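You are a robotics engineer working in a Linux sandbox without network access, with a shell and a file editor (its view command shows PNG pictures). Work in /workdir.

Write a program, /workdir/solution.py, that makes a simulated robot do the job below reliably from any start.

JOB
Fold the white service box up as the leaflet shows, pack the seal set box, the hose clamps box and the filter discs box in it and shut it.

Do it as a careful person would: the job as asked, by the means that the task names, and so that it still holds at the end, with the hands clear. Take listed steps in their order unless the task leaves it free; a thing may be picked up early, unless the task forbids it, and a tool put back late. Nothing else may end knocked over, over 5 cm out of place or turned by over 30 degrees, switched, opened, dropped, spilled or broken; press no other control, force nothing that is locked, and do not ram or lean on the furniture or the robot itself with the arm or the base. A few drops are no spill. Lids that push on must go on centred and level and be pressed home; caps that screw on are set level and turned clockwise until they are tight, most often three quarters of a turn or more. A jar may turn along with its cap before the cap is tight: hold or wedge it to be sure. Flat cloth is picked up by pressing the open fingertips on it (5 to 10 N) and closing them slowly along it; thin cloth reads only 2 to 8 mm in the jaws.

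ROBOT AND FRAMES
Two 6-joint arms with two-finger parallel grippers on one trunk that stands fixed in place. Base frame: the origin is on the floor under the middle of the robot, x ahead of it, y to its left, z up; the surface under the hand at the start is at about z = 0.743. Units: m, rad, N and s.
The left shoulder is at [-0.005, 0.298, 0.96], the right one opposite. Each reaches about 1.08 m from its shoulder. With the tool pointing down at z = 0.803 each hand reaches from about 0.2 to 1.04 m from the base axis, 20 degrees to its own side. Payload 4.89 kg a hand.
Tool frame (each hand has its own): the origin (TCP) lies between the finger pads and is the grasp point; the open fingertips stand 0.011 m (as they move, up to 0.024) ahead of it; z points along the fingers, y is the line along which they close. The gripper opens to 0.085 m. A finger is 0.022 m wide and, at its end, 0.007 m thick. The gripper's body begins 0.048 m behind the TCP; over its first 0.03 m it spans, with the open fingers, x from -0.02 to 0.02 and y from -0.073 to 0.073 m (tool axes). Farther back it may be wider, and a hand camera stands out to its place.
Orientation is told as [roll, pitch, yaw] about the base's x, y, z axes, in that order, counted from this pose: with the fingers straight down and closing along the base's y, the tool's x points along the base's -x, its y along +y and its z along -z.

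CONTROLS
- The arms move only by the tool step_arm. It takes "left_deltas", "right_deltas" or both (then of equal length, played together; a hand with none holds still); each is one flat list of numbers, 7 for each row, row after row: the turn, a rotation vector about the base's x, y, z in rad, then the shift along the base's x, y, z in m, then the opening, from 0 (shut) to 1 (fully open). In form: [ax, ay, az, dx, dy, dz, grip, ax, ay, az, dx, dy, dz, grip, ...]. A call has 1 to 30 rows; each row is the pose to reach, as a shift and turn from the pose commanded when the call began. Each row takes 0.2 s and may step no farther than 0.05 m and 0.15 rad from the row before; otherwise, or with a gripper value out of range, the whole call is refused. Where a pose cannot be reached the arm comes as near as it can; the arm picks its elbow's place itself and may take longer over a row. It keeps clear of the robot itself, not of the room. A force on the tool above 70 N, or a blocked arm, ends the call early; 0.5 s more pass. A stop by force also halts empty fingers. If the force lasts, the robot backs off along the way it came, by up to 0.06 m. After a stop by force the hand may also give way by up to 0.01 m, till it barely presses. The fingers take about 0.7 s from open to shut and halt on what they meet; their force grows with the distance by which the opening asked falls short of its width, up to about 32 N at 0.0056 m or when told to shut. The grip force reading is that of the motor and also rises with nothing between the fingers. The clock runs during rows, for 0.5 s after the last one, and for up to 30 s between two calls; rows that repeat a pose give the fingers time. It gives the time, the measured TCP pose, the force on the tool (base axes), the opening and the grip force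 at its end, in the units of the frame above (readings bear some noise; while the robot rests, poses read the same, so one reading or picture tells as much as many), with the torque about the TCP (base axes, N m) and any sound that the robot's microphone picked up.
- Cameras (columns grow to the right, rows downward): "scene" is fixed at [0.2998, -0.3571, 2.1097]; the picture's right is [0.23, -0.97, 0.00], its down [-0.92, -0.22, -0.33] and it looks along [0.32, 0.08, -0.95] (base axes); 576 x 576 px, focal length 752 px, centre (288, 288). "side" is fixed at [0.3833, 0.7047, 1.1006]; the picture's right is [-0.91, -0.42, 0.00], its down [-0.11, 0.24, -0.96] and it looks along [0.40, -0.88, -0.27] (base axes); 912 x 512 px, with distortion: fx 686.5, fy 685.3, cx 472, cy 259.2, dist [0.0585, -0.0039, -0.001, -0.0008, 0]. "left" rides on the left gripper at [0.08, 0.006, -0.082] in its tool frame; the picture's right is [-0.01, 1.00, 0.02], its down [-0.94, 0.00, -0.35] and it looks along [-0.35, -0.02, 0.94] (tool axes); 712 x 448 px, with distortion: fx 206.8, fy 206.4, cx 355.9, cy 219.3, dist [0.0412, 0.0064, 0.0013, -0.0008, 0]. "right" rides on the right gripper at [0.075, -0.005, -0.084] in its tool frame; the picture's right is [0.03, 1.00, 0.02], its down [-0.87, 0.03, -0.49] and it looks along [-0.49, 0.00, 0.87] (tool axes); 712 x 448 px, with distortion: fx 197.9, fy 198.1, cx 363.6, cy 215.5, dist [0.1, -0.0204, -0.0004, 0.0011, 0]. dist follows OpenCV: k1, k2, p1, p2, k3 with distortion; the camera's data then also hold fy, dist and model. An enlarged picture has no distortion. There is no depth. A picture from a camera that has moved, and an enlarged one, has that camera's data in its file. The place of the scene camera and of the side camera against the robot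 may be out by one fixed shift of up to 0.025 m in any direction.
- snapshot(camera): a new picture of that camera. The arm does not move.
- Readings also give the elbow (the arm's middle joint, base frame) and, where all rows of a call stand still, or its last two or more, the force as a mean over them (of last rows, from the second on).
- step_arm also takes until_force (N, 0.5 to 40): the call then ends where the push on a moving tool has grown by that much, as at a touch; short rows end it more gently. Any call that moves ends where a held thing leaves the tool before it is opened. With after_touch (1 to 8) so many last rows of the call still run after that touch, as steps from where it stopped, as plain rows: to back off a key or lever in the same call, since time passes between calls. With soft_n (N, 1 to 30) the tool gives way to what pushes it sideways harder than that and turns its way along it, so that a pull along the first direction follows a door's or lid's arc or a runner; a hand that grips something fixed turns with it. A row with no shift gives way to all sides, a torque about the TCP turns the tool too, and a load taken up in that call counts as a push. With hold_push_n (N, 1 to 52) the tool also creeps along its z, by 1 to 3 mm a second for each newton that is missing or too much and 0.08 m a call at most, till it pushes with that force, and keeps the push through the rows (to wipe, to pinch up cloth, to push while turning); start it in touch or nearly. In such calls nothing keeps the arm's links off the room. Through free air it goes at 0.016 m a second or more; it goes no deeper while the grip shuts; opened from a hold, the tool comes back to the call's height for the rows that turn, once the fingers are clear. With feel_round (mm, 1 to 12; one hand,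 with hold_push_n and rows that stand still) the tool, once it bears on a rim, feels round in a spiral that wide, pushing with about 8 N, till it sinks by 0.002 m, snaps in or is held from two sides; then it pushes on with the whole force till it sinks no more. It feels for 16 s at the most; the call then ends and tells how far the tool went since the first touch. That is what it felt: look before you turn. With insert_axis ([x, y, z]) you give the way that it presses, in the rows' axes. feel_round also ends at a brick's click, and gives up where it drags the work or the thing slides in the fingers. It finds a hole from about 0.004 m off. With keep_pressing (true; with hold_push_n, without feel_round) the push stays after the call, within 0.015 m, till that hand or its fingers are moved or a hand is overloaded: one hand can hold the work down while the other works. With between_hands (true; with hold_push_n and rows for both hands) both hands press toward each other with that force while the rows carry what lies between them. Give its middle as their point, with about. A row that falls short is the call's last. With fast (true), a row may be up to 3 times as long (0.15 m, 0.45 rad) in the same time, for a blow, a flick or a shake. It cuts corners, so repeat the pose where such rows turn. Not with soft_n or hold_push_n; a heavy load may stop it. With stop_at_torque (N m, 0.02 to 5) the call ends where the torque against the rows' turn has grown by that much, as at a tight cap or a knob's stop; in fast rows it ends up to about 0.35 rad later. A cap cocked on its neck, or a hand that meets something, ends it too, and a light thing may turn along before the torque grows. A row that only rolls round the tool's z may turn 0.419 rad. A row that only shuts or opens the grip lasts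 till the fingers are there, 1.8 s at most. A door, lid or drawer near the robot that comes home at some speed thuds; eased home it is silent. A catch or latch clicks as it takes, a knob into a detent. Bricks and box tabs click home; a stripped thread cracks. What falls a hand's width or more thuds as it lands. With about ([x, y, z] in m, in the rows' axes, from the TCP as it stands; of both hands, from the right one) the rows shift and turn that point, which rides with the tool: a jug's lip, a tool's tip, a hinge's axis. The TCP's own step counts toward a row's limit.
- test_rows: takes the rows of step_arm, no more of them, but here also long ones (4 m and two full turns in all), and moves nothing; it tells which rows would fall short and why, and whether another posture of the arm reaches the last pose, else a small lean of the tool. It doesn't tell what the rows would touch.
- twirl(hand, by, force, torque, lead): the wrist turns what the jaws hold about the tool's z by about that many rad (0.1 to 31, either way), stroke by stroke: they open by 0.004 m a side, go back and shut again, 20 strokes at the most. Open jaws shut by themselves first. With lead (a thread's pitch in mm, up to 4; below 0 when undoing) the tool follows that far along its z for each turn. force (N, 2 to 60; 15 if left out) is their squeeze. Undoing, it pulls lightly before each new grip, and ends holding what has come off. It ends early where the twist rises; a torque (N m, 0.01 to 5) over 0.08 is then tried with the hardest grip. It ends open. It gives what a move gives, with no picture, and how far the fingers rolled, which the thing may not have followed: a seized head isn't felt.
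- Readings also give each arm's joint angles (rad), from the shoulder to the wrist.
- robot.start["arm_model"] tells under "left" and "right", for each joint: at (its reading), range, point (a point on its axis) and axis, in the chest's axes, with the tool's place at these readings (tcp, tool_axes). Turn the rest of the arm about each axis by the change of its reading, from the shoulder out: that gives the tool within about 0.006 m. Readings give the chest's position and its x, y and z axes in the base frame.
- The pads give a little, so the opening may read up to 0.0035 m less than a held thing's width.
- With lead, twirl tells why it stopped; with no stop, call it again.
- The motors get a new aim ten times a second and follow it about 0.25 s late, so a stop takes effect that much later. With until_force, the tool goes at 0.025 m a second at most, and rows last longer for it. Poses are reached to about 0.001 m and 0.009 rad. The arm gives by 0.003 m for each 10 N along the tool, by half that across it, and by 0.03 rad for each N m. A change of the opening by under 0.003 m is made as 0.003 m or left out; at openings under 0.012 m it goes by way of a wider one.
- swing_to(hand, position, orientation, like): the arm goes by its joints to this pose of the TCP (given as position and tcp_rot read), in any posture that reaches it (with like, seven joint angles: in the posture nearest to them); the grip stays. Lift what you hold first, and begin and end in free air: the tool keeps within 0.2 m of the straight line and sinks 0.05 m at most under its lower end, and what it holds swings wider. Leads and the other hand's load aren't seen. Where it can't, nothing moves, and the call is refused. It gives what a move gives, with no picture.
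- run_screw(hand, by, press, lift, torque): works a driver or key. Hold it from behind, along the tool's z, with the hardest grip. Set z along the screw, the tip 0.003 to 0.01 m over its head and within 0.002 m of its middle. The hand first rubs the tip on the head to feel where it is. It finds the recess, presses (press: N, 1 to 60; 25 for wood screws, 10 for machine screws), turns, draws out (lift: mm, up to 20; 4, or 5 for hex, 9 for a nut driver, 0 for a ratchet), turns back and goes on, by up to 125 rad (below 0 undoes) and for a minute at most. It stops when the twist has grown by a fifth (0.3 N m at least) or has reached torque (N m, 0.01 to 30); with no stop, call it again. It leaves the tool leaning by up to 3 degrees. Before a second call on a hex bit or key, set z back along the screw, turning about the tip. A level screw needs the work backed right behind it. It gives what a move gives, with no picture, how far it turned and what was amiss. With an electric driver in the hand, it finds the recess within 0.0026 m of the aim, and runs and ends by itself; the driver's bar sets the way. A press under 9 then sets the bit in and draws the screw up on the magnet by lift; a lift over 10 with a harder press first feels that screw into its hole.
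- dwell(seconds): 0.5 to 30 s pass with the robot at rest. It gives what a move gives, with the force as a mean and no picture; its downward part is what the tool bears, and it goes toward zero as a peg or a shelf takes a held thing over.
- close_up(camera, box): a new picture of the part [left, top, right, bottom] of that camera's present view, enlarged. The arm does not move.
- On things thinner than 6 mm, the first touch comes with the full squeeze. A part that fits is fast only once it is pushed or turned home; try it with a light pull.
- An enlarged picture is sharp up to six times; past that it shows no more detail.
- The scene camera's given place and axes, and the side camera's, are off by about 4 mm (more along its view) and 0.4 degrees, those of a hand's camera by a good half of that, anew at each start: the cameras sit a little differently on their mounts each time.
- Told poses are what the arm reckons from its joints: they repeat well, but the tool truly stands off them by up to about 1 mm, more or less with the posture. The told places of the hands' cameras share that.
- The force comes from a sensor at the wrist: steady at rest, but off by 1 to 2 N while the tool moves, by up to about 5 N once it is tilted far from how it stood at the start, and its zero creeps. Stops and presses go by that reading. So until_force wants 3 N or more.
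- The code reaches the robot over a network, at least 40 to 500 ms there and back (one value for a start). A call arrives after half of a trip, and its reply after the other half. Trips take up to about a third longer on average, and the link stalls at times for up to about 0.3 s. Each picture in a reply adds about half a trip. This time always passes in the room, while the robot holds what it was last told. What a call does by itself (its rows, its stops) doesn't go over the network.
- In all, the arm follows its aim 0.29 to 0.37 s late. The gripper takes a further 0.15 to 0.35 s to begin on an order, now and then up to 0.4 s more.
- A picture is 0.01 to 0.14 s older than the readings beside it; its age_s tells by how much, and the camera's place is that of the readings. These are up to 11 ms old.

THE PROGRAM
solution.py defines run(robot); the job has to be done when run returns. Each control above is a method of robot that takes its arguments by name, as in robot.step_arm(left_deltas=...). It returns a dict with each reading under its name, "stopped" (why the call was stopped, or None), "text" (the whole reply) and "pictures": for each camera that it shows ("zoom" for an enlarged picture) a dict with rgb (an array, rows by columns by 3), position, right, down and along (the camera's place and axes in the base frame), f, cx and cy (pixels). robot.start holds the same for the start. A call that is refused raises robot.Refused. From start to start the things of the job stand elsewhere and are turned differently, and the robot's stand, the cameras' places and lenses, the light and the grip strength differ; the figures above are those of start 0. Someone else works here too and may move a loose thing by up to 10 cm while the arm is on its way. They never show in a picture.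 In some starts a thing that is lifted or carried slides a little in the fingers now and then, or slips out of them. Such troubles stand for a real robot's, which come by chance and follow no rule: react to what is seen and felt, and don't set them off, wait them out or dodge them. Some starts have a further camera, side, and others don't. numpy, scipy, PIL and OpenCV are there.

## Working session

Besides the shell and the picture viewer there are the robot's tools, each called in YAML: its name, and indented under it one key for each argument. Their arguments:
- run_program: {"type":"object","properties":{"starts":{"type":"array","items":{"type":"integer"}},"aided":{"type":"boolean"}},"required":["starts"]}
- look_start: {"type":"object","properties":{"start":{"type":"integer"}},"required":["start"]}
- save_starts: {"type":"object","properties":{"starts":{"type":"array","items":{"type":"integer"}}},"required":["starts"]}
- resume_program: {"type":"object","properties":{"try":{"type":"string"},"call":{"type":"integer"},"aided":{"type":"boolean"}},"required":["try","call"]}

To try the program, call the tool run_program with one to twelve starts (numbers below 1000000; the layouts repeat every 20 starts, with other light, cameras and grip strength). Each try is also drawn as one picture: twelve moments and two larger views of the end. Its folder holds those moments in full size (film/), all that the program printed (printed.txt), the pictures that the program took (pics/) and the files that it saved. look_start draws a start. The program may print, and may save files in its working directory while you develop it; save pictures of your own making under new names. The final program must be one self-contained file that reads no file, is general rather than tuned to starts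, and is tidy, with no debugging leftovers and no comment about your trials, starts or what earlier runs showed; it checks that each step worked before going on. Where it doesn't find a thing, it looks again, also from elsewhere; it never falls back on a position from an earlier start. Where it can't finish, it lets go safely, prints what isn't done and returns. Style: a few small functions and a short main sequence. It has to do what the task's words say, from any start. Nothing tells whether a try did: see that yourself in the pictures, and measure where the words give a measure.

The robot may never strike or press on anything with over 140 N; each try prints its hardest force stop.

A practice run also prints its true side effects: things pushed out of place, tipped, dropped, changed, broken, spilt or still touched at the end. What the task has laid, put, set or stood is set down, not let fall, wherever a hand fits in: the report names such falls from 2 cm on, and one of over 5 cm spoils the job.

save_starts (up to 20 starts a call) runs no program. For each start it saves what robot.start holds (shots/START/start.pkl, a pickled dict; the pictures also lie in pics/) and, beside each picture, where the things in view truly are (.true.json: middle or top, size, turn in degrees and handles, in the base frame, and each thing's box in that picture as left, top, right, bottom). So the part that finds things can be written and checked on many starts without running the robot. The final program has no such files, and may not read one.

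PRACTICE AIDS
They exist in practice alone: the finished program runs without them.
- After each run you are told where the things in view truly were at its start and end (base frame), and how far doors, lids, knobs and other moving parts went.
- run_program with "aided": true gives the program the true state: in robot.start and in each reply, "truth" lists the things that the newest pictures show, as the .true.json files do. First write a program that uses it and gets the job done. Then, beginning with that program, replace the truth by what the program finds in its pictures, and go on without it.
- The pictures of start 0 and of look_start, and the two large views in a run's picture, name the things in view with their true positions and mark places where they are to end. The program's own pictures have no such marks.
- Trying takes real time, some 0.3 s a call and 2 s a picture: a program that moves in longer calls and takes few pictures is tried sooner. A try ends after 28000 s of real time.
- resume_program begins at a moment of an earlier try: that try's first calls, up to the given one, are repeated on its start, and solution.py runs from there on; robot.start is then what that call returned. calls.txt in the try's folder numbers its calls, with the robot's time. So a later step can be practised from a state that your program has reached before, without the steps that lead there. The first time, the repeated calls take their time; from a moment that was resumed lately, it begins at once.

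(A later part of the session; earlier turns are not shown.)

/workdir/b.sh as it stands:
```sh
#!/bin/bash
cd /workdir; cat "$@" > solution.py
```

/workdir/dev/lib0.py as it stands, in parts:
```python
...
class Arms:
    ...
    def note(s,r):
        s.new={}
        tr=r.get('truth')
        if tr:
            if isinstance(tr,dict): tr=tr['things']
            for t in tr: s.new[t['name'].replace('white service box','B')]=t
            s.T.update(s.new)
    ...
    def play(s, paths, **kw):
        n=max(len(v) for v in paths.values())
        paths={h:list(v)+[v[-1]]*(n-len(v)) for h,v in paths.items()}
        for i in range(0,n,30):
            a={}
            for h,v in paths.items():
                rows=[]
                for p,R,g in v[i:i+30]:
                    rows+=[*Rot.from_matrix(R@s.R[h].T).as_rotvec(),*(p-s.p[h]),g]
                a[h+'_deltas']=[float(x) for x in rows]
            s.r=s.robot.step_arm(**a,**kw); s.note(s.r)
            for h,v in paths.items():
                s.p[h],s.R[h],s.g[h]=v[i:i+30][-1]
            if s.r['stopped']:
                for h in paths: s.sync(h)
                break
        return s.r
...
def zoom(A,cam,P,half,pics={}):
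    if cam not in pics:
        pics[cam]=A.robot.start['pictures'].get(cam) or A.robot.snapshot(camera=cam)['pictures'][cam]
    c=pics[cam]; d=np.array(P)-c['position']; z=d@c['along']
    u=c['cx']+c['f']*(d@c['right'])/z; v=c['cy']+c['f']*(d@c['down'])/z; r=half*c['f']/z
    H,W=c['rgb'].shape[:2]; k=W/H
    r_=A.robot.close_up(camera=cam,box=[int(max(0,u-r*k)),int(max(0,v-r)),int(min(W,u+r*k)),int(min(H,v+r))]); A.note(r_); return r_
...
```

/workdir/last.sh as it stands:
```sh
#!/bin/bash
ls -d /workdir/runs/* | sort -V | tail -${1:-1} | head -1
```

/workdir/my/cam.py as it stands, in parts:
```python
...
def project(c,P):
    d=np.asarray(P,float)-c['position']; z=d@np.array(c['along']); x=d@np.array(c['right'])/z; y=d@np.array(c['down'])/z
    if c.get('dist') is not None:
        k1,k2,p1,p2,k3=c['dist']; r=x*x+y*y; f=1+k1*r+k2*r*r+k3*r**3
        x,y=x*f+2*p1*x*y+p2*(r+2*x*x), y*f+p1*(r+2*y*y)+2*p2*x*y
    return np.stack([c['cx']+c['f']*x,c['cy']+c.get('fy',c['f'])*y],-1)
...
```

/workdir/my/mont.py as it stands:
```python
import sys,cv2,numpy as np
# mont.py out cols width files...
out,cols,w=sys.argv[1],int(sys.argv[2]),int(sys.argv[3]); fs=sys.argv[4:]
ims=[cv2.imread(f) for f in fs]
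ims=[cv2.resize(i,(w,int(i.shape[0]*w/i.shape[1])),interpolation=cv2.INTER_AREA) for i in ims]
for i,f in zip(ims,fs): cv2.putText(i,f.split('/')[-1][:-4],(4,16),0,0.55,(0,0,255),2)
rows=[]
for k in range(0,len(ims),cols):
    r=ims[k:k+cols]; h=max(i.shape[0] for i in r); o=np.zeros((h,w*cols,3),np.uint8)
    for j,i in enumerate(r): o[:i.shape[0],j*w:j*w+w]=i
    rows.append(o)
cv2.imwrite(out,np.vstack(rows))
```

```bash
cd /workdir
mkdir -p src && cat > src/10_motion.py <<'E'
import numpy as np
import cv2
from scipy import ndimage, optimize
from scipy.spatial.transform import Rotation

HANDS = ('left', 'right')
POINTING_DOWN = np.diag([-1.0, 1.0, -1.0])
X, Y, Z = np.eye(3)
FULL_GAP = 85.0
HALF_FINGER = 11.0


class Failed(Exception):
    """A step that could not be done."""


def sin(degrees):
    return np.sin(np.radians(degrees))


def cos(degrees):
    return np.cos(np.radians(degrees))


def unit(vector):
    return np.asarray(vector, float) / np.linalg.norm(vector)


def turn(axis, degrees):
    return Rotation.from_rotvec(unit(axis) * np.radians(degrees)).as_matrix()


def finger_length(gap):
    """How far the fingertips stand ahead of the TCP at this opening."""
    return np.sqrt(57.5 ** 2 - (gap / 2 - 6) ** 2) - 33.2


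class Pose:
    """A hand's pose in the base frame: the point between the fingertips, the tool's axes, the opening."""

    def __init__(self, tip, axes, gap):
        self.tip, self.axes, self.gap = np.asarray(tip, float), axes, gap
        self.tcp = self.tip - axes[:, 2] * finger_length(gap)

    def shifted(self, by):
        return Pose(self.tip + by, self.axes, self.gap)

    def opened(self, gap):
        return Pose(self.tip, self.axes, gap)

    def way_to(self, goal, step):
        """Poses along the straight way to the goal, one for each row."""
        spin = Rotation.from_matrix(goal.axes @ self.axes.T).as_rotvec()
        angle = np.linalg.norm(spin)
        length = np.linalg.norm(goal.tip - self.tip) + abs(finger_length(goal.gap) - finger_length(self.gap))
        rows = int(np.ceil(max(1, length / step, angle / 0.13)))
        return [Pose(self.tip + (goal.tip - self.tip) * t, Rotation.from_rotvec(spin * t).as_matrix() @ self.axes,
                     self.gap + (goal.gap - self.gap) * t) for t in np.arange(1, rows + 1) / rows]


class Rig:
    """The robot, with its last reading and the poses that its hands were told."""

    def __init__(self, robot):
        self.robot, self.reading = robot, robot.start
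        self.told = {hand: self.measured(hand) for hand in HANDS}

    def measured(self, hand):
        axes = Rotation.from_euler('xyz', self.reading[hand + '_tcp_rot']).as_matrix() @ POINTING_DOWN
        gap = float(np.clip(1000 * self.reading[hand + '_width'], 0, FULL_GAP))
        return Pose(1000 * np.array(self.reading[hand + '_position']) + axes[:, 2] * finger_length(gap), axes, gap)

    def force(self, hand):
        return np.array(self.reading.get(hand + '_mean force', self.reading[hand + '_ft_force']))

    def rows(self, hand, poses):
        start = self.told[hand]
        return [float(number) for pose in poses for number in (
            *Rotation.from_matrix(pose.axes @ start.axes.T).as_rotvec(),
            *(pose.tcp - start.tcp) / 1000, np.clip(pose.gap / FULL_GAP, 0, 1))]

    def move(self, hand, *goals, step=40, **options):
        """Takes a hand through the goals; tells whether it got to the last one."""
        poses = [self.told[hand]]
        for goal in goals:
            poses += poses[-1].way_to(goal, step)
        for first in range(1, len(poses), 30):
            part = poses[first:first + 30]
            self.reading = self.robot.step_arm(**{hand + '_deltas': self.rows(hand, part)}, **options)
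            self.told[hand] = part[-1]
            if self.reading['stopped'] or 'short by' in self.reading['text']:
                now = self.measured(hand)
                self.told[hand] = Pose(now.tcp + now.axes[:, 2] * finger_length(part[-1].gap), now.axes, part[-1].gap)
                return False
        return True

    def wait(self, seconds):
        self.reading = self.robot.dwell(seconds=seconds)


class Box:
    """The box's frame: origin on the table under the floor's middle, x away from the robot, y toward the lid."""

    def __init__(self, origin, heading):
        self.origin, self.heading = np.array(origin, float), heading
        to_lid = turn(Z, heading) @ Y
        away = np.cross(to_lid, Z) * np.sign(to_lid[1])
        self.axes = np.column_stack([away, to_lid, Z])
        self.lid_hand, self.front_hand = HANDS if to_lid[1] > 0 else HANDS[::-1]

    def world(self, points):
        return self.origin + np.asarray(points, float) @ self.axes.T

    def local(self, points):
        return (np.asarray(points, float) - self.origin) @ self.axes

    def side_of(self, hand):
        """The direction in which this hand's arm lies."""
        return Y if hand == self.lid_hand else -Y

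    def pose(self, tip, up=Z, camera=-X, gap=0):
        """The pose with the fingertips at tip, the wrist toward up and the hand's camera toward camera."""
        along, across = -self.axes @ unit(up), self.axes @ camera
        across = unit(across - along * (across @ along))
        return Pose(self.world(tip), np.column_stack([across, np.cross(along, across), along]), gap)


def leaning(toward, degrees):
    return Z * cos(degrees) + toward * sin(degrees)

E
cat > dev/aid.py <<'E'

# ---- practice aids
np.set_printoptions(precision=1, suppress=True, linewidth=170)
TRUTH={}; FRESH={}
class Spy:
    def __init__(s,robot): s._r=robot; s.start=robot.start; s.Refused=robot.Refused; s._note(robot.start); s.n=0
    def _note(s,r):
        tr=r.get('truth')
        if tr:
            FRESH.clear()
            for t in tr: FRESH[t['name'].replace('white service box','B')]=t
            TRUTH.update(FRESH)
    def __getattr__(s,k):
        f=getattr(s._r,k)
        def g(**kw):
            r=f(**kw); s._note(r); s.n+=1
            for l in r['text'].split('\n'):
                if k in('step_arm','dwell') and not l.startswith(('clock','left_','right_','chest')) and 'joints allow' not in l and 'changed by as much' not in l: print('   !',s.n,l[:170])
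            return r
        return g
SH={'left side':'sL','right side':'sR','left front ear':'efL','right front ear':'efR','left back ear':'ebL','right back ear':'ebR','front wall':'fw','wall top':'wt','inner wall':'iw','back wall':'bw','lid':'lid','left lid wing':'wL','right lid wing':'wR','lid flap':'flap'}
def rep(rig,tag,box=None,look=False):
    if look:
        seen={}
        for c in (('scene','left','right') if look is True else look):
            rig.robot.snapshot(camera=c); seen.update(FRESH)
        FRESH.update(seen)
    M=np.eye(3) if box is None else box.axes
    b=FRESH.get('B')
    print('[%d] %s t=%.0f'%(rig.robot.n,tag,rig.reading['clock']),'FL',rig.force('left')@M,'FR',rig.force('right')@M,' '.join('%s=%.0f'%(v,FRESH['B '+k]['now']) for k,v in SH.items() if 'B '+k in FRESH and abs(FRESH['B '+k]['now'])>0.6), (b['centre'],b['yaw'],b['tilt']) if b else '')
PIV={'B':(0,0),'B left side':(-91.5,0),'B right side':(91.5,0),'B front wall':(0,-76.5),'B back wall':(0,76.5)}
def true_box(rig,z=None):
    rig.robot.snapshot(camera='scene'); T=dict(FRESH)
    piv=dict(PIV)
    flat=lambda n: n in T and abs(T[n]['now'])<3
    if flat('B back wall'):
        piv['B lid']=(0,141.5)
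        if flat('B lid'): piv.update({'B lid flap':(0,284),'B left lid wing':(-87.5,212.7),'B right lid wing':(87.5,212.7)})
    if flat('B front wall'): piv['B wall top']=(0,-141.7)
    ks=[k for k in piv if k in T]
    a=np.array([piv[k] for k in ks],float); b=np.array([T[k].get('pivot',T[k]['centre']) for k in ks])*1000
    za=(a-a.mean(0))@[1,1j]; zb=(b-b.mean(0))[:,:2]@[1,1j]; h=np.degrees(np.angle(np.sum(zb*za.conj())))
    o=b.mean(0)-turn(Z,h)@[*a.mean(0),1.5]
    if z is not None: o[2]=z
    return Box(o,h)
def zoom(rig,cam,P,half,pics={}):
    if cam not in pics or cam in HANDS:
        pics[cam]=rig.robot.snapshot(camera=cam)['pictures'][cam]
    c=pics[cam]; d=np.array(P)/1000-c['position']; z=d@c['along']
    u=c['cx']+c['f']*(d@c['right'])/z; v=c['cy']+c['f']*(d@c['down'])/z; r=half/1000*c['f']/z
    H,W=c['rgb'].shape[:2]; k=W/H
    try: return rig.robot.close_up(camera=cam,box=[int(max(0,u-r*k)),int(max(0,v-r)),int(min(W,u+r*k)),int(min(H,v+r))])
    except Exception as e: print('zoom',e)
def run(robot):
    try: trial(Rig(Spy(robot)))
    except Exception:
        import traceback; print(traceback.format_exc()[-900:])
    print(' '*2600)
E
cat > src/40_fold.py <<'E'

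CLEAR = 130


def travel(rig, box, hand, goal, height=CLEAR):
    """Up, across at this height over the table, and down to the goal."""
    now, level = rig.told[hand], box.origin[2] + height
    way = [pose.shifted(Z * (level - pose.tip[2])) for pose in (now, goal) if pose.tip[2] < level - 1]
    return rig.move(hand, *way, goal)


def stand_by(rig, box, hand, height=CLEAR):
    own = box.side_of(hand)
    travel(rig, box, hand, box.pose(Y * 60 + own * 260 - X * 60 + Z * 230, leaning(own, 15)), height)


def hold(rig, box, hand, x, y, lean=35, newtons=25):
    """Pins the card to the table with the shut fingers."""
    own = box.side_of(hand)
    touch = box.pose(np.array([x, y, 3]) - leaning(own, lean + 90) * HALF_FINGER, leaning(own, lean), own)
    travel(rig, box, hand, touch.shifted(Z * 10))
    free = rig.force(hand)[2]
    rig.move(hand, touch.shifted(-Z * 4), step=3)
    for _ in range(3):
        missing = newtons - (rig.force(hand)[2] - free)
        if abs(missing) < 4:
            return
        rig.move(hand, rig.told[hand].shifted(-Z * missing / 3), step=2)


def fold_up(rig, box, hand, hinge, outward, length, angle, up=Z, camera=-X, seconds=5):
    """Lifts a flat panel by its edge, carries it over to the angle and holds it there to set the crease."""
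    def at(degrees, radius, off):
        radial, behind = outward * cos(degrees) + Z * sin(degrees), outward * sin(degrees) - Z * cos(degrees)
        return box.pose(hinge + radial * radius + behind * off + outward * HALF_FINGER, up, camera)

    travel(rig, box, hand, at(0, length + 5, -8))
    free = rig.force(hand)
    radius = length - 2
    rig.move(hand, at(0, length + 5, 2), at(0, radius, 2), step=3)
    for _ in range(4):
        push = (rig.force(hand) - free) @ box.axes @ outward
        print('   push',(rig.force(hand) - free) @ box.axes, box.local(rig.measured(hand).tip))
        if push > 7:
            break
        radius -= min(2.5, (9 - push) / 3)
        rig.move(hand, at(0, radius, 2))
    way = lambda a: at(a, np.interp(a, [45, 85], [radius, length - 13]), np.interp(a, [45, 85], [2, 1.5]))
    rig.move(hand, *[way(a) for a in np.arange(3, 31, 3)]); rep(rig,'30',box)
    rig.move(hand, *[way(a) for a in np.arange(35, 66, 5)]); rep(rig,'65',box)
    rig.move(hand, *[way(a) for a in np.linspace(70, angle, 16)]); rep(rig,'end',box)
    rig.wait(seconds); rep(rig,'held',box)
    rig.move(hand, *[way(a) for a in np.linspace(angle, 70, 10)]); rep(rig,'rest',box)


def fold_ear(rig, box, hand, side, end, angle=140):
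    hinge = np.array([side * 91.5, end * 73.5, 38])
    def at(a, off=0):
        radial, behind = Y * end * cos(a) - X * side * sin(a), X * side * cos(a) + Y * end * sin(a)
        reach = HALF_FINGER * abs(behind[0]) + 10 * abs(behind[1]) + 1.5
        return box.pose(hinge + radial * 42 + behind * (reach + off), leaning(box.side_of(hand), 5))
    travel(rig, box, hand, at(-40, 6))
    a0=-40
    for a in (30,90,angle):
        rig.move(hand, *[at(x) for x in np.linspace(a0, a, 8)]); rep(rig,a,box); a0=a
    rig.wait(4)
    rig.move(hand, *[at(x) for x in np.linspace(angle, 60, 8)]); rep(rig,'rest',box)
E
cat > dev/t.py <<'E'
def trial(rig):
    box=true_box(rig); L,F=box.lid_hand,box.front_hand
    for side in (1,-1):
        hold(rig,box,L,-side*22,40); rep(rig,'hold',box)
        fold_up(rig,box,F,np.array([side*91.5,-25,1.5]),X*side,64.5,155,leaning(-Y,20))
        stand_by(rig,box,F)
        box=true_box(rig,box.origin[2])
    for side in (1,-1):
        fold_ear(rig,box,F,side,-1)
    stand_by(rig,box,F); rep(rig,'ears',box,True)
    zoom(rig,'scene',box.world([0,0,0]),180)
E
./b.sh src/10_motion.py src/40_fold.py dev/aid.py dev/t.py
cat > p.sh <<'E'
#!/bin/bash
cd /workdir; d=$(./last.sh $1); echo $d $(tail -1 $d/calls.txt); grep -v '^ *$' $d/printed.txt
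ls $d/pics/*zoom.png >/dev/null 2>&1 && python3 my/mont.py my/a.png 3 520 $(ls $d/pics/*zoom.png | tail -6)
E
chmod +x p.sh
```

```text
(no output)
```

run_program:
  starts: [16]
  aided: true

```text
start 16: the program ran to its end; ended at 115 s after 45 calls; force stops 0; side effects: kit pack is still touched; picture: runs/013_start16/film.png
truly, at the start (base frame, m): white service box middle [0.553, 0.049, 0.75], turned 5.0 degrees; seal set box middle [0.832, -0.101, 0.756], turned 94.0 degrees; white service box inside top [0.553, 0.051, 0.751], turned 5.0 degrees; hose clamps box middle [0.688, -0.185, 0.757], turned 161.0 degrees; filter discs box middle [0.582, -0.233, 0.757], turned 113.0 degrees; white service box back wall middle [0.543, 0.158, 0.75], turned to -0.0 degrees (shut 90.0, open 0.0); white service box right back ear middle [0.667, 0.163, 0.75], turned to 0.0 degrees (shut 90.0, open 0.0); white service box left back ear middle [0.42, 0.14, 0.75], turned to 0.0 degrees (shut 90.0, open 0.0); white service box lid middle [0.533, 0.262, 0.75], turned to -0.0 degrees (shut 90.0, open 0.0); white service box right side middle [0.676, 0.061, 0.75], turned to -0.0 degrees (shut 90.0, open 0.0); white service box left side middle [0.429, 0.038, 0.75], turned to -0.0 degrees (shut 90.0, open 0.0); white service box inner wall middle [0.569, -0.13, 0.75], turned to -0.0 degrees (shut 90.0, open 0.0); white service box right lid wing middle [0.644, 0.275, 0.75], turned to 0.0 degrees (shut 90.0, open 0.0); white service box left lid wing middle [0.422, 0.255, 0.75], turned to 0.0 degrees (shut 90.0, open 0.0); white service box front wall middle [0.563, -0.059, 0.75], turned to -0.0 degrees (shut 90.0, open 0.0); white service box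 wall top middle [0.566, -0.095, 0.75], turned to -0.0 degrees (shut 90.0, open 0.0)
truly, at the end (base frame, m): white service box middle [0.574, 0.074, 0.75], turned 12.0 degrees; seal set box middle [0.832, -0.101, 0.756], turned 94.0 degrees; white service box inside top [0.573, 0.075, 0.751], turned 12.0 degrees; hose clamps box middle [0.69, -0.185, 0.757], turned 160.0 degrees; filter discs box middle [0.582, -0.233, 0.757], turned 113.0 degrees; white service box back wall middle [0.551, 0.181, 0.75], turned to 0.0 degrees (shut 90.0, open 0.0); white service box left side middle [0.483, 0.054, 0.782], turned to 87.5 degrees (shut 90.0, open 0.0); white service box right side middle [0.695, 0.099, 0.75], turned to 1.5 degrees (shut 90.0, open 0.0); white service box left back ear middle [0.453, 0.152, 0.782], turned to -18.5 degrees (shut 90.0, open 0.0); white service box front wall middle [0.596, -0.033, 0.75], turned to -0.0 degrees (shut 90.0, open 0.0); white service box right back ear middle [0.674, 0.2, 0.751], turned to 1.0 degrees (shut 90.0, open 0.0); white service box left front ear middle [0.507, -0.045, 0.782], turned to 7.0 degrees (shut 90.0, open 0.0); white service box wall top middle [0.604, -0.068, 0.75], turned to 0.6 degrees (shut 90.0, open 0.0); white service box right front ear middle [0.716, -0.001, 0.75], turned to -0.0 degrees (shut 90.0, open 0.0); white service box lid middle [0.53, 0.282, 0.75], turned to -0.0 degrees (shut 90.0, open 0.0); white service box inner wall middle [0.611, -0.103, 0.751], turned to 1.2 degrees (shut 90.0, open 0.0)
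truly, parts that move: white service box back wall turns from 90 (shut) to 0 (open) degrees: -0 at the start, -0 to 4.2 on the way, 0 at the end; white service box right back ear turns from 90 (shut) to 0 (open) degrees: 0 at the start, 0 to 3.9 on the way, 1 at the end; white service box left back ear turns from 90 (shut) to 0 (open) degrees: 0 at the start, -39.2 to 0 on the way, -18.5 at the end; white service box lid turns from 90 (shut) to 0 (open) degrees: -0 at the start, -0 to -0 on the way, -0 at the end; white service box right side turns from 90 (shut) to 0 (open) degrees: -0 at the start, -0 to 1.5 on the way, 1.5 at the end; white service box left side turns from 90 (shut) to 0 (open) degrees: -0 at the start, -0 to 149.8 on the way, 87.5 at the end; white service box inner wall turns from 90 (shut) to 0 (open) degrees: -0 at the start, -0 to 1.5 on the way, 1.2 at the end; white service box right lid wing turns from 90 (shut) to 0 (open) degrees: 0 at the start, 0 to 0 on the way, 0 at the end
```

```bash
cd /workdir; ./p.sh
```

```text
/workdir/runs/013_start16 45 114.7 s close_up
[4] hold t=8 FL [-5.6 -0.7 25.8] FR [-0.5 -0.6 -0.2]  ([0.553, 0.049, 0.75], 5.0, 0)
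   push [7.9 0.7 1.3] [167.6 -25.6   0.9]
[7] 30 t=18 FL [-5.8 -0.8 26.3] FR [ 0.4 -0.6  0.1] sR=1 ([0.553, 0.049, 0.75], 5.0, 0)
[8] 65 t=20 FL [-5.4 -0.7 26. ] FR [ 1.5 -0.1  0.1] sR=1 ([0.553, 0.049, 0.75], 5.0, 0)
[9] end t=24 FL [-5.  -1.2 25.9] FR [ 0.2 -0.3  0. ] sR=1 ([0.553, 0.049, 0.75], 5.0, 0)
[10] held t=30 FL [-4.7 -1.2 25.9] FR [ 0.3 -0.4  0.3] sR=1 ([0.553, 0.049, 0.75], 5.0, 0)
[11] rest t=33 FL [-4.6 -0.9 26.3] FR [ 0.2  0.2 -0.2] sR=1 ([0.553, 0.049, 0.75], 5.0, 0)
[16] hold t=43 FL [-5.9 -1.  25.5] FR [ 0.3 -0.5 -0.2] sR=1 ([0.553, 0.05, 0.75], 5.0, 0)
   push [-5.8 -1.9  0.9] [-166.1  -25.    -0.8]
   push [-6.8 -1.5  1.2] [-165.7  -25.2   -0.9]
   push [-7.4 -2.2  1.1] [-165.4  -25.2   -0.9]
[21] 30 t=55 FL [ 0.9 -0.7 23.6] FR [-5.6 -2.7 -1.3] sL=27 sR=1 ([0.555, 0.05, 0.75], 5.0, 0)
[22] 65 t=57 FL [ 1.7 -0.5 23.1] FR [-2.7 -0.2  1.5] sL=65 sR=1 ([0.556, 0.05, 0.75], 5.0, 0)
[23] end t=61 FL [ 2.  -0.8 22.7] FR [-8.8 -1.  14.2] sL=146 sR=1 efL=-25 ebL=-25 ([0.556, 0.05, 0.75], 5.0, 0)
[24] held t=67 FL [ 1.9 -0.8 23.1] FR [-5.  -0.7 10.3] sL=150 sR=1 efL=-39 ebL=-39 ([0.556, 0.05, 0.75], 5.0, 0)
[25] rest t=70 FL [ 1.3 -0.8 23.5] FR [ 1.  -1.   0.6] sL=87 sR=1 efL=-19 ebL=-19 ([0.556, 0.05, 0.75], 5.0, 0)
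[29] 30 t=79 FL [-0.2 -0.9 23.9] FR [ 0.2 -1.1  0.4] sL=87 sR=1 efL=-19 ebL=-19 ([0.556, 0.05, 0.75], 5.0, 0)
[30] 90 t=81 FL [-0.2 -1.  24.1] FR [ 0.7 -0.5 -0.4] sL=87 sR=1 efL=-19 ebL=-19 ([0.556, 0.05, 0.75], 5.0, 0)
[31] 140 t=84 FL [-0.2 -1.  24.1] FR [-0.3 -0.8 -0.3] sL=87 sR=1 efL=-19 ebL=-19 ([0.556, 0.05, 0.75], 5.0, 0)
[33] rest t=91 FL [-0.6 -0.7 24.1] FR [ 0.3 -0.9  0. ] sL=87 sR=1 efL=-19 ebL=-19 ([0.556, 0.05, 0.75], 5.0, 0)
[35] 30 t=97 FL [-0.1 -1.2 24.1] FR [-4.6 -1.3  0.8] sL=96 sR=1 efL=19 ebL=-19 ([0.556, 0.05, 0.75], 5.0, 0)
[36] 90 t=100 FL [ 7.4 16.1 28. ] FR [-11.4 -28.6  22.1] sL=121 sR=1 efL=25 ebL=-19 ebR=4 fw=-14 wt=9 iw=2 bw=4 ([0.564, 0.061, 0.755], 10.0, 4)
[37] 140 t=102 FL [ 5.1 19.3 29.7] FR [-10.2 -38.1  24.7] sL=119 sR=1 efL=27 ebL=-19 ebR=4 fw=-14 wt=10 iw=1 bw=4 ([0.571, 0.076, 0.755], 11.0, 4)
[39] rest t=110 FL [ 0.4  5.1 23.6] FR [ 0.1 -1.   0.8] sL=93 sR=2 efL=7 ebL=-18 ebR=1 iw=1 ([0.574, 0.074, 0.75], 12.0, 0)
[43] ears t=112 FL [ 0.1  5.1 23.7] FR [ 0.5 -0.9  0.2] sL=88 sR=2 efL=7 ebL=-18 ebR=1 iw=1 ([0.574, 0.074, 0.75], 12.0, 0)
```

```bash
cd /workdir && cat src/10_motion.py && cat src/40_fold.py
```

```text
import numpy as np
import cv2
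from scipy import ndimage, optimize
from scipy.spatial.transform import Rotation

HANDS = ('left', 'right')
POINTING_DOWN = np.diag([-1.0, 1.0, -1.0])
X, Y, Z = np.eye(3)
FULL_GAP = 85.0
HALF_FINGER = 11.0


class Failed(Exception):
    """A step that could not be done."""


def sin(degrees):
    return np.sin(np.radians(degrees))


def cos(degrees):
    return np.cos(np.radians(degrees))


def unit(vector):
    return np.asarray(vector, float) / np.linalg.norm(vector)


def turn(axis, degrees):
    return Rotation.from_rotvec(unit(axis) * np.radians(degrees)).as_matrix()


def finger_length(gap):
    """How far the fingertips stand ahead of the TCP at this opening."""
    return np.sqrt(57.5 ** 2 - (gap / 2 - 6) ** 2) - 33.2


class Pose:
    """A hand's pose in the base frame: the point between the fingertips, the tool's axes, the opening."""

    def __init__(self, tip, axes, gap):
        self.tip, self.axes, self.gap = np.asarray(tip, float), axes, gap
        self.tcp = self.tip - axes[:, 2] * finger_length(gap)

    def shifted(self, by):
        return Pose(self.tip + by, self.axes, self.gap)

    def opened(self, gap):
        return Pose(self.tip, self.axes, gap)

    def way_to(self, goal, step):
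        """Poses along the straight way to the goal, one for each row."""
        spin = Rotation.from_matrix(goal.axes @ self.axes.T).as_rotvec()
        angle = np.linalg.norm(spin)
        length = np.linalg.norm(goal.tip - self.tip) + abs(finger_length(goal.gap) - finger_length(self.gap))
        rows = int(np.ceil(max(1, length / step, angle / 0.13)))
        return [Pose(self.tip + (goal.tip - self.tip) * t, Rotation.from_rotvec(spin * t).as_matrix() @ self.axes,
                     self.gap + (goal.gap - self.gap) * t) for t in np.arange(1, rows + 1) / rows]


class Rig:
    """The robot, with its last reading and the poses that its hands were told."""

    def __init__(self, robot):
        self.robot, self.reading = robot, robot.start
        self.told = {hand: self.measured(hand) for hand in HANDS}

    def measured(self, hand):
        axes = Rotation.from_euler('xyz', self.reading[hand + '_tcp_rot']).as_matrix() @ POINTING_DOWN
        gap = float(np.clip(1000 * self.reading[hand + '_width'], 0, FULL_GAP))
        return Pose(1000 * np.array(self.reading[hand + '_position']) + axes[:, 2] * finger_length(gap), axes, gap)

    def force(self, hand):
        return np.array(self.reading.get(hand + '_mean force', self.reading[hand + '_ft_force']))

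    def rows(self, hand, poses):
        start = self.told[hand]
        return [float(number) for pose in poses for number in (
            *Rotation.from_matrix(pose.axes @ start.axes.T).as_rotvec(),
            *(pose.tcp - start.tcp) / 1000, np.clip(pose.gap / FULL_GAP, 0, 1))]

    def move(self, hand, *goals, step=40, **options):
        """Takes a hand through the goals; tells whether it got to the last one."""
        poses = [self.told[hand]]
        for goal in goals:
            poses += poses[-1].way_to(goal, step)
        for first in range(1, len(poses), 30):
            part = poses[first:first + 30]
            self.reading = self.robot.step_arm(**{hand + '_deltas': self.rows(hand, part)}, **options)
            self.told[hand] = part[-1]
            if self.reading['stopped'] or 'short by' in self.reading['text']:
                now = self.measured(hand)
                self.told[hand] = Pose(now.tcp + now.axes[:, 2] * finger_length(part[-1].gap), now.axes, part[-1].gap)
                return False
        return True

    def wait(self, seconds):
        self.reading = self.robot.dwell(seconds=seconds)


class Box:
    """The box's frame: origin on the table under the floor's middle, x away from the robot, y toward the lid."""

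    def __init__(self, origin, heading):
        self.origin, self.heading = np.array(origin, float), heading
        to_lid = turn(Z, heading) @ Y
        away = np.cross(to_lid, Z) * np.sign(to_lid[1])
        self.axes = np.column_stack([away, to_lid, Z])
        self.lid_hand, self.front_hand = HANDS if to_lid[1] > 0 else HANDS[::-1]

    def world(self, points):
        return self.origin + np.asarray(points, float) @ self.axes.T

    def local(self, points):
        return (np.asarray(points, float) - self.origin) @ self.axes

    def side_of(self, hand):
        """The direction in which this hand's arm lies."""
        return Y if hand == self.lid_hand else -Y

    def pose(self, tip, up=Z, camera=-X, gap=0):
        """The pose with the fingertips at tip, the wrist toward up and the hand's camera toward camera."""
        along, across = -self.axes @ unit(up), self.axes @ camera
        across = unit(across - along * (across @ along))
        return Pose(self.world(tip), np.column_stack([across, np.cross(along, across), along]), gap)


def leaning(toward, degrees):
    return Z * cos(degrees) + toward * sin(degrees)


CLEAR = 130


def travel(rig, box, hand, goal, height=CLEAR):
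    """Up, across at this height over the table, and down to the goal."""
    now, level = rig.told[hand], box.origin[2] + height
    way = [pose.shifted(Z * (level - pose.tip[2])) for pose in (now, goal) if pose.tip[2] < level - 1]
    return rig.move(hand, *way, goal)


def stand_by(rig, box, hand, height=CLEAR):
    own = box.side_of(hand)
    travel(rig, box, hand, box.pose(Y * 60 + own * 260 - X * 60 + Z * 230, leaning(own, 15)), height)


def hold(rig, box, hand, x, y, lean=35, newtons=25):
    """Pins the card to the table with the shut fingers."""
    own = box.side_of(hand)
    touch = box.pose(np.array([x, y, 3]) - leaning(own, lean + 90) * HALF_FINGER, leaning(own, lean), own)
    travel(rig, box, hand, touch.shifted(Z * 10))
    free = rig.force(hand)[2]
    rig.move(hand, touch.shifted(-Z * 4), step=3)
    for _ in range(3):
        missing = newtons - (rig.force(hand)[2] - free)
        if abs(missing) < 4:
            return
        rig.move(hand, rig.told[hand].shifted(-Z * missing / 3), step=2)


def fold_up(rig, box, hand, hinge, outward, length, angle, up=Z, camera=-X, seconds=5):
    """Lifts a flat panel by its edge, carries it over to the angle and holds it there to set the crease."""
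    def at(degrees, radius, off):
        radial, behind = outward * cos(degrees) + Z * sin(degrees), outward * sin(degrees) - Z * cos(degrees)
        return box.pose(hinge + radial * radius + behind * off + outward * HALF_FINGER, up, camera)

    travel(rig, box, hand, at(0, length + 5, -8))
    free = rig.force(hand)
    radius = length - 2
    rig.move(hand, at(0, length + 5, 2), at(0, radius, 2), step=3)
    for _ in range(4):
        push = (rig.force(hand) - free) @ box.axes @ outward
        print('   push',(rig.force(hand) - free) @ box.axes, box.local(rig.measured(hand).tip))
        if push > 7:
            break
        radius -= min(2.5, (9 - push) / 3)
        rig.move(hand, at(0, radius, 2))
    way = lambda a: at(a, np.interp(a, [45, 85], [radius, length - 13]), np.interp(a, [45, 85], [2, 1.5]))
    rig.move(hand, *[way(a) for a in np.arange(3, 31, 3)]); rep(rig,'30',box)
    rig.move(hand, *[way(a) for a in np.arange(35, 66, 5)]); rep(rig,'65',box)
    rig.move(hand, *[way(a) for a in np.linspace(70, angle, 16)]); rep(rig,'end',box)
    rig.wait(seconds); rep(rig,'held',box)
    rig.move(hand, *[way(a) for a in np.linspace(angle, 70, 10)]); rep(rig,'rest',box)


def fold_ear(rig, box, hand, side, end, angle=140):
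    hinge = np.array([side * 91.5, end * 73.5, 38])
    def at(a, off=0):
        radial, behind = Y * end * cos(a) - X * side * sin(a), X * side * cos(a) + Y * end * sin(a)
        reach = HALF_FINGER * abs(behind[0]) + 10 * abs(behind[1]) + 1.5
        return box.pose(hinge + radial * 42 + behind * (reach + off), leaning(box.side_of(hand), 5))
    travel(rig, box, hand, at(-40, 6))
    a0=-40
    for a in (30,90,angle):
        rig.move(hand, *[at(x) for x in np.linspace(a0, a, 8)]); rep(rig,a,box); a0=a
    rig.wait(4)
    rig.move(hand, *[at(x) for x in np.linspace(angle, 60, 8)]); rep(rig,'rest',box)
```

```bash
cd /workdir && cat dev/aid.py dev/t.py b.sh p.sh last.sh my/tr.py my/cam.py; ls runs shots/16 shots/16/pics start0/pics
```

```text
# ---- practice aids
np.set_printoptions(precision=1, suppress=True, linewidth=170)
TRUTH={}; FRESH={}
class Spy:
    def __init__(s,robot): s._r=robot; s.start=robot.start; s.Refused=robot.Refused; s._note(robot.start); s.n=0
    def _note(s,r):
        tr=r.get('truth')
        if tr:
            FRESH.clear()
            for t in tr: FRESH[t['name'].replace('white service box','B')]=t
            TRUTH.update(FRESH)
    def __getattr__(s,k):
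        f=getattr(s._r,k)
        def g(**kw):
            r=f(**kw); s._note(r); s.n+=1
            for l in r['text'].split('\n'):
                if k in('step_arm','dwell') and not l.startswith(('clock','left_','right_','chest')) and 'joints allow' not in l and 'changed by as much' not in l: print('   !',s.n,l[:170])
            return r
        return g
SH={'left side':'sL','right side':'sR','left front ear':'efL','right front ear':'efR','left back ear':'ebL','right back ear':'ebR','front wall':'fw','wall top':'wt','inner wall':'iw','back wall':'bw','lid':'lid','left lid wing':'wL','right lid wing':'wR','lid flap':'flap'}
def rep(rig,tag,box=None,look=False):
    if look:
        seen={}
        for c in (('scene','left','right') if look is True else look):
            rig.robot.snapshot(camera=c); seen.update(FRESH)
        FRESH.update(seen)
    M=np.eye(3) if box is None else box.axes
    b=FRESH.get('B')
    print('[%d] %s t=%.0f'%(rig.robot.n,tag,rig.reading['clock']),'FL',rig.force('left')@M,'FR',rig.force('right')@M,' '.join('%s=%.0f'%(v,FRESH['B '+k]['now']) for k,v in SH.items() if 'B '+k in FRESH and abs(FRESH['B '+k]['now'])>0.6), (b['centre'],b['yaw'],b['tilt']) if b else '')
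PIV={'B':(0,0),'B left side':(-91.5,0),'B right side':(91.5,0),'B front wall':(0,-76.5),'B back wall':(0,76.5)}
def true_box(rig,z=None):
    rig.robot.snapshot(camera='scene'); T=dict(FRESH)
    piv=dict(PIV)
    flat=lambda n: n in T and abs(T[n]['now'])<3
    if flat('B back wall'):
        piv['B lid']=(0,141.5)
        if flat('B lid'): piv.update({'B lid flap':(0,284),'B left lid wing':(-87.5,212.7),'B right lid wing':(87.5,212.7)})
    if flat('B front wall'): piv['B wall top']=(0,-141.7)
    ks=[k for k in piv if k in T]
    a=np.array([piv[k] for k in ks],float); b=np.array([T[k].get('pivot',T[k]['centre']) for k in ks])*1000
    za=(a-a.mean(0))@[1,1j]; zb=(b-b.mean(0))[:,:2]@[1,1j]; h=np.degrees(np.angle(np.sum(zb*za.conj())))
    o=b.mean(0)-turn(Z,h)@[*a.mean(0),1.5]
    if z is not None: o[2]=z
    return Box(o,h)
def zoom(rig,cam,P,half,pics={}):
    if cam not in pics or cam in HANDS:
        pics[cam]=rig.robot.snapshot(camera=cam)['pictures'][cam]
    c=pics[cam]; d=np.array(P)/1000-c['position']; z=d@c['along']
    u=c['cx']+c['f']*(d@c['right'])/z; v=c['cy']+c['f']*(d@c['down'])/z; r=half/1000*c['f']/z
    H,W=c['rgb'].shape[:2]; k=W/H
    try: return rig.robot.close_up(camera=cam,box=[int(max(0,u-r*k)),int(max(0,v-r)),int(min(W,u+r*k)),int(min(H,v+r))])
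    except Exception as e: print('zoom',e)
def run(robot):
    try: trial(Rig(Spy(robot)))
    except Exception:
        import traceback; print(traceback.format_exc()[-900:])
    print(' '*2600)
def trial(rig):
    box=true_box(rig); L,F=box.lid_hand,box.front_hand
    for side in (1,-1):
        hold(rig,box,L,-side*22,40); rep(rig,'hold',box)
        fold_up(rig,box,F,np.array([side*91.5,-25,1.5]),X*side,64.5,155,leaning(-Y,20))
        stand_by(rig,box,F)
        box=true_box(rig,box.origin[2])
    for side in (1,-1):
        fold_ear(rig,box,F,side,-1)
    stand_by(rig,box,F); rep(rig,'ears',box,True)
    zoom(rig,'scene',box.world([0,0,0]),180)
#!/bin/bash
cd /workdir; cat "$@" > solution.py
#!/bin/bash
cd /workdir; d=$(./last.sh $1); echo $d $(tail -1 $d/calls.txt); grep -v '^ *$' $d/printed.txt
ls $d/pics/*zoom.png >/dev/null 2>&1 && python3 my/mont.py my/a.png 3 520 $(ls $d/pics/*zoom.png | tail -6)
#!/bin/bash
ls -d /workdir/runs/* | sort -V | tail -${1:-1} | head -1
import json,glob,numpy as np,pickle
def truth(i):
    T={}
    for f in glob.glob(f'/workdir/shots/{i}/pics/*.true.json'):
        for t in json.load(open(f))['things']:
            T[t['name'].replace('white service box','B')]=t
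    return T
if __name__=='__main__':
    names=set()
    for i in range(20):
        T=truth(i); names|=set(T)
        s=pickle.load(open(f'/workdir/shots/{i}/start.pkl','rb'))
        b=T['B']
        print(i,b['centre'],b['size'],b['yaw'],T.get('B inside',{}).get('size'),[ (T[n]['centre'][:2],[int(1000*x) for x in T[n]['size']]) for n in ('seal set box','hose clamps box','filter discs box') if n in T])
    print(names)
    for i in (0,4,15):
        T=truth(i); b=T['B']; y=np.radians(b['yaw']); R=np.array([[np.cos(y),-np.sin(y),0],[np.sin(y),np.cos(y),0],[0,0,1]])
        L=lambda p:np.round((np.array(p)-b['centre'])@R*1000).astype(int).tolist()
        for n,t in sorted(T.items()):
            if 'pivot' in t: print(n,'c',L(t['centre']),'p',L(t['pivot']),'ax',np.round(np.array(t['axis'])@R,1),[L(h) for h in t.get('handles',[])],t['shut_open'],t['now'])
import numpy as np,cv2,pickle,json
def project(c,P):
    d=np.asarray(P,float)-c['position']; z=d@np.array(c['along']); x=d@np.array(c['right'])/z; y=d@np.array(c['down'])/z
    if c.get('dist') is not None:
        k1,k2,p1,p2,k3=c['dist']; r=x*x+y*y; f=1+k1*r+k2*r*r+k3*r**3
        x,y=x*f+2*p1*x*y+p2*(r+2*x*x), y*f+p1*(r+2*y*y)+2*p2*x*y
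    return np.stack([c['cx']+c['f']*x,c['cy']+c.get('fy',c['f'])*y],-1)
def load(f):
    c=json.load(open(f[:-4]+'.json')); c['rgb']=cv2.imread(f)[:,:,::-1].copy()
    for k in ('position','right','down','along'): c[k]=np.array(c[k])
    return c
def sample(c,P):
    uv=project(c,P).astype(np.float32)-0.5
    return cv2.remap(c['rgb'],uv[...,0],uv[...,1],cv2.INTER_CUBIC)
runs:
002_start0
003_start0
004_start16
005_start16
006_start16
007_start16
008_start16
009_start16
010_start16
011_start16
012_start16
013_start16

shots/16:
pics
start.pkl

shots/16/pics:
000_left.json
000_left.png
000_left.true.json
000_right.json
000_right.png
000_right.true.json
000_scene.json
000_scene.png
000_scene.true.json
000_side.json
000_side.png
000_side.true.json

start0/pics:
000_left.json
000_left.png
000_right.json
000_right.png
000_scene.json
000_scene.png
000_side.json
000_side.png
```

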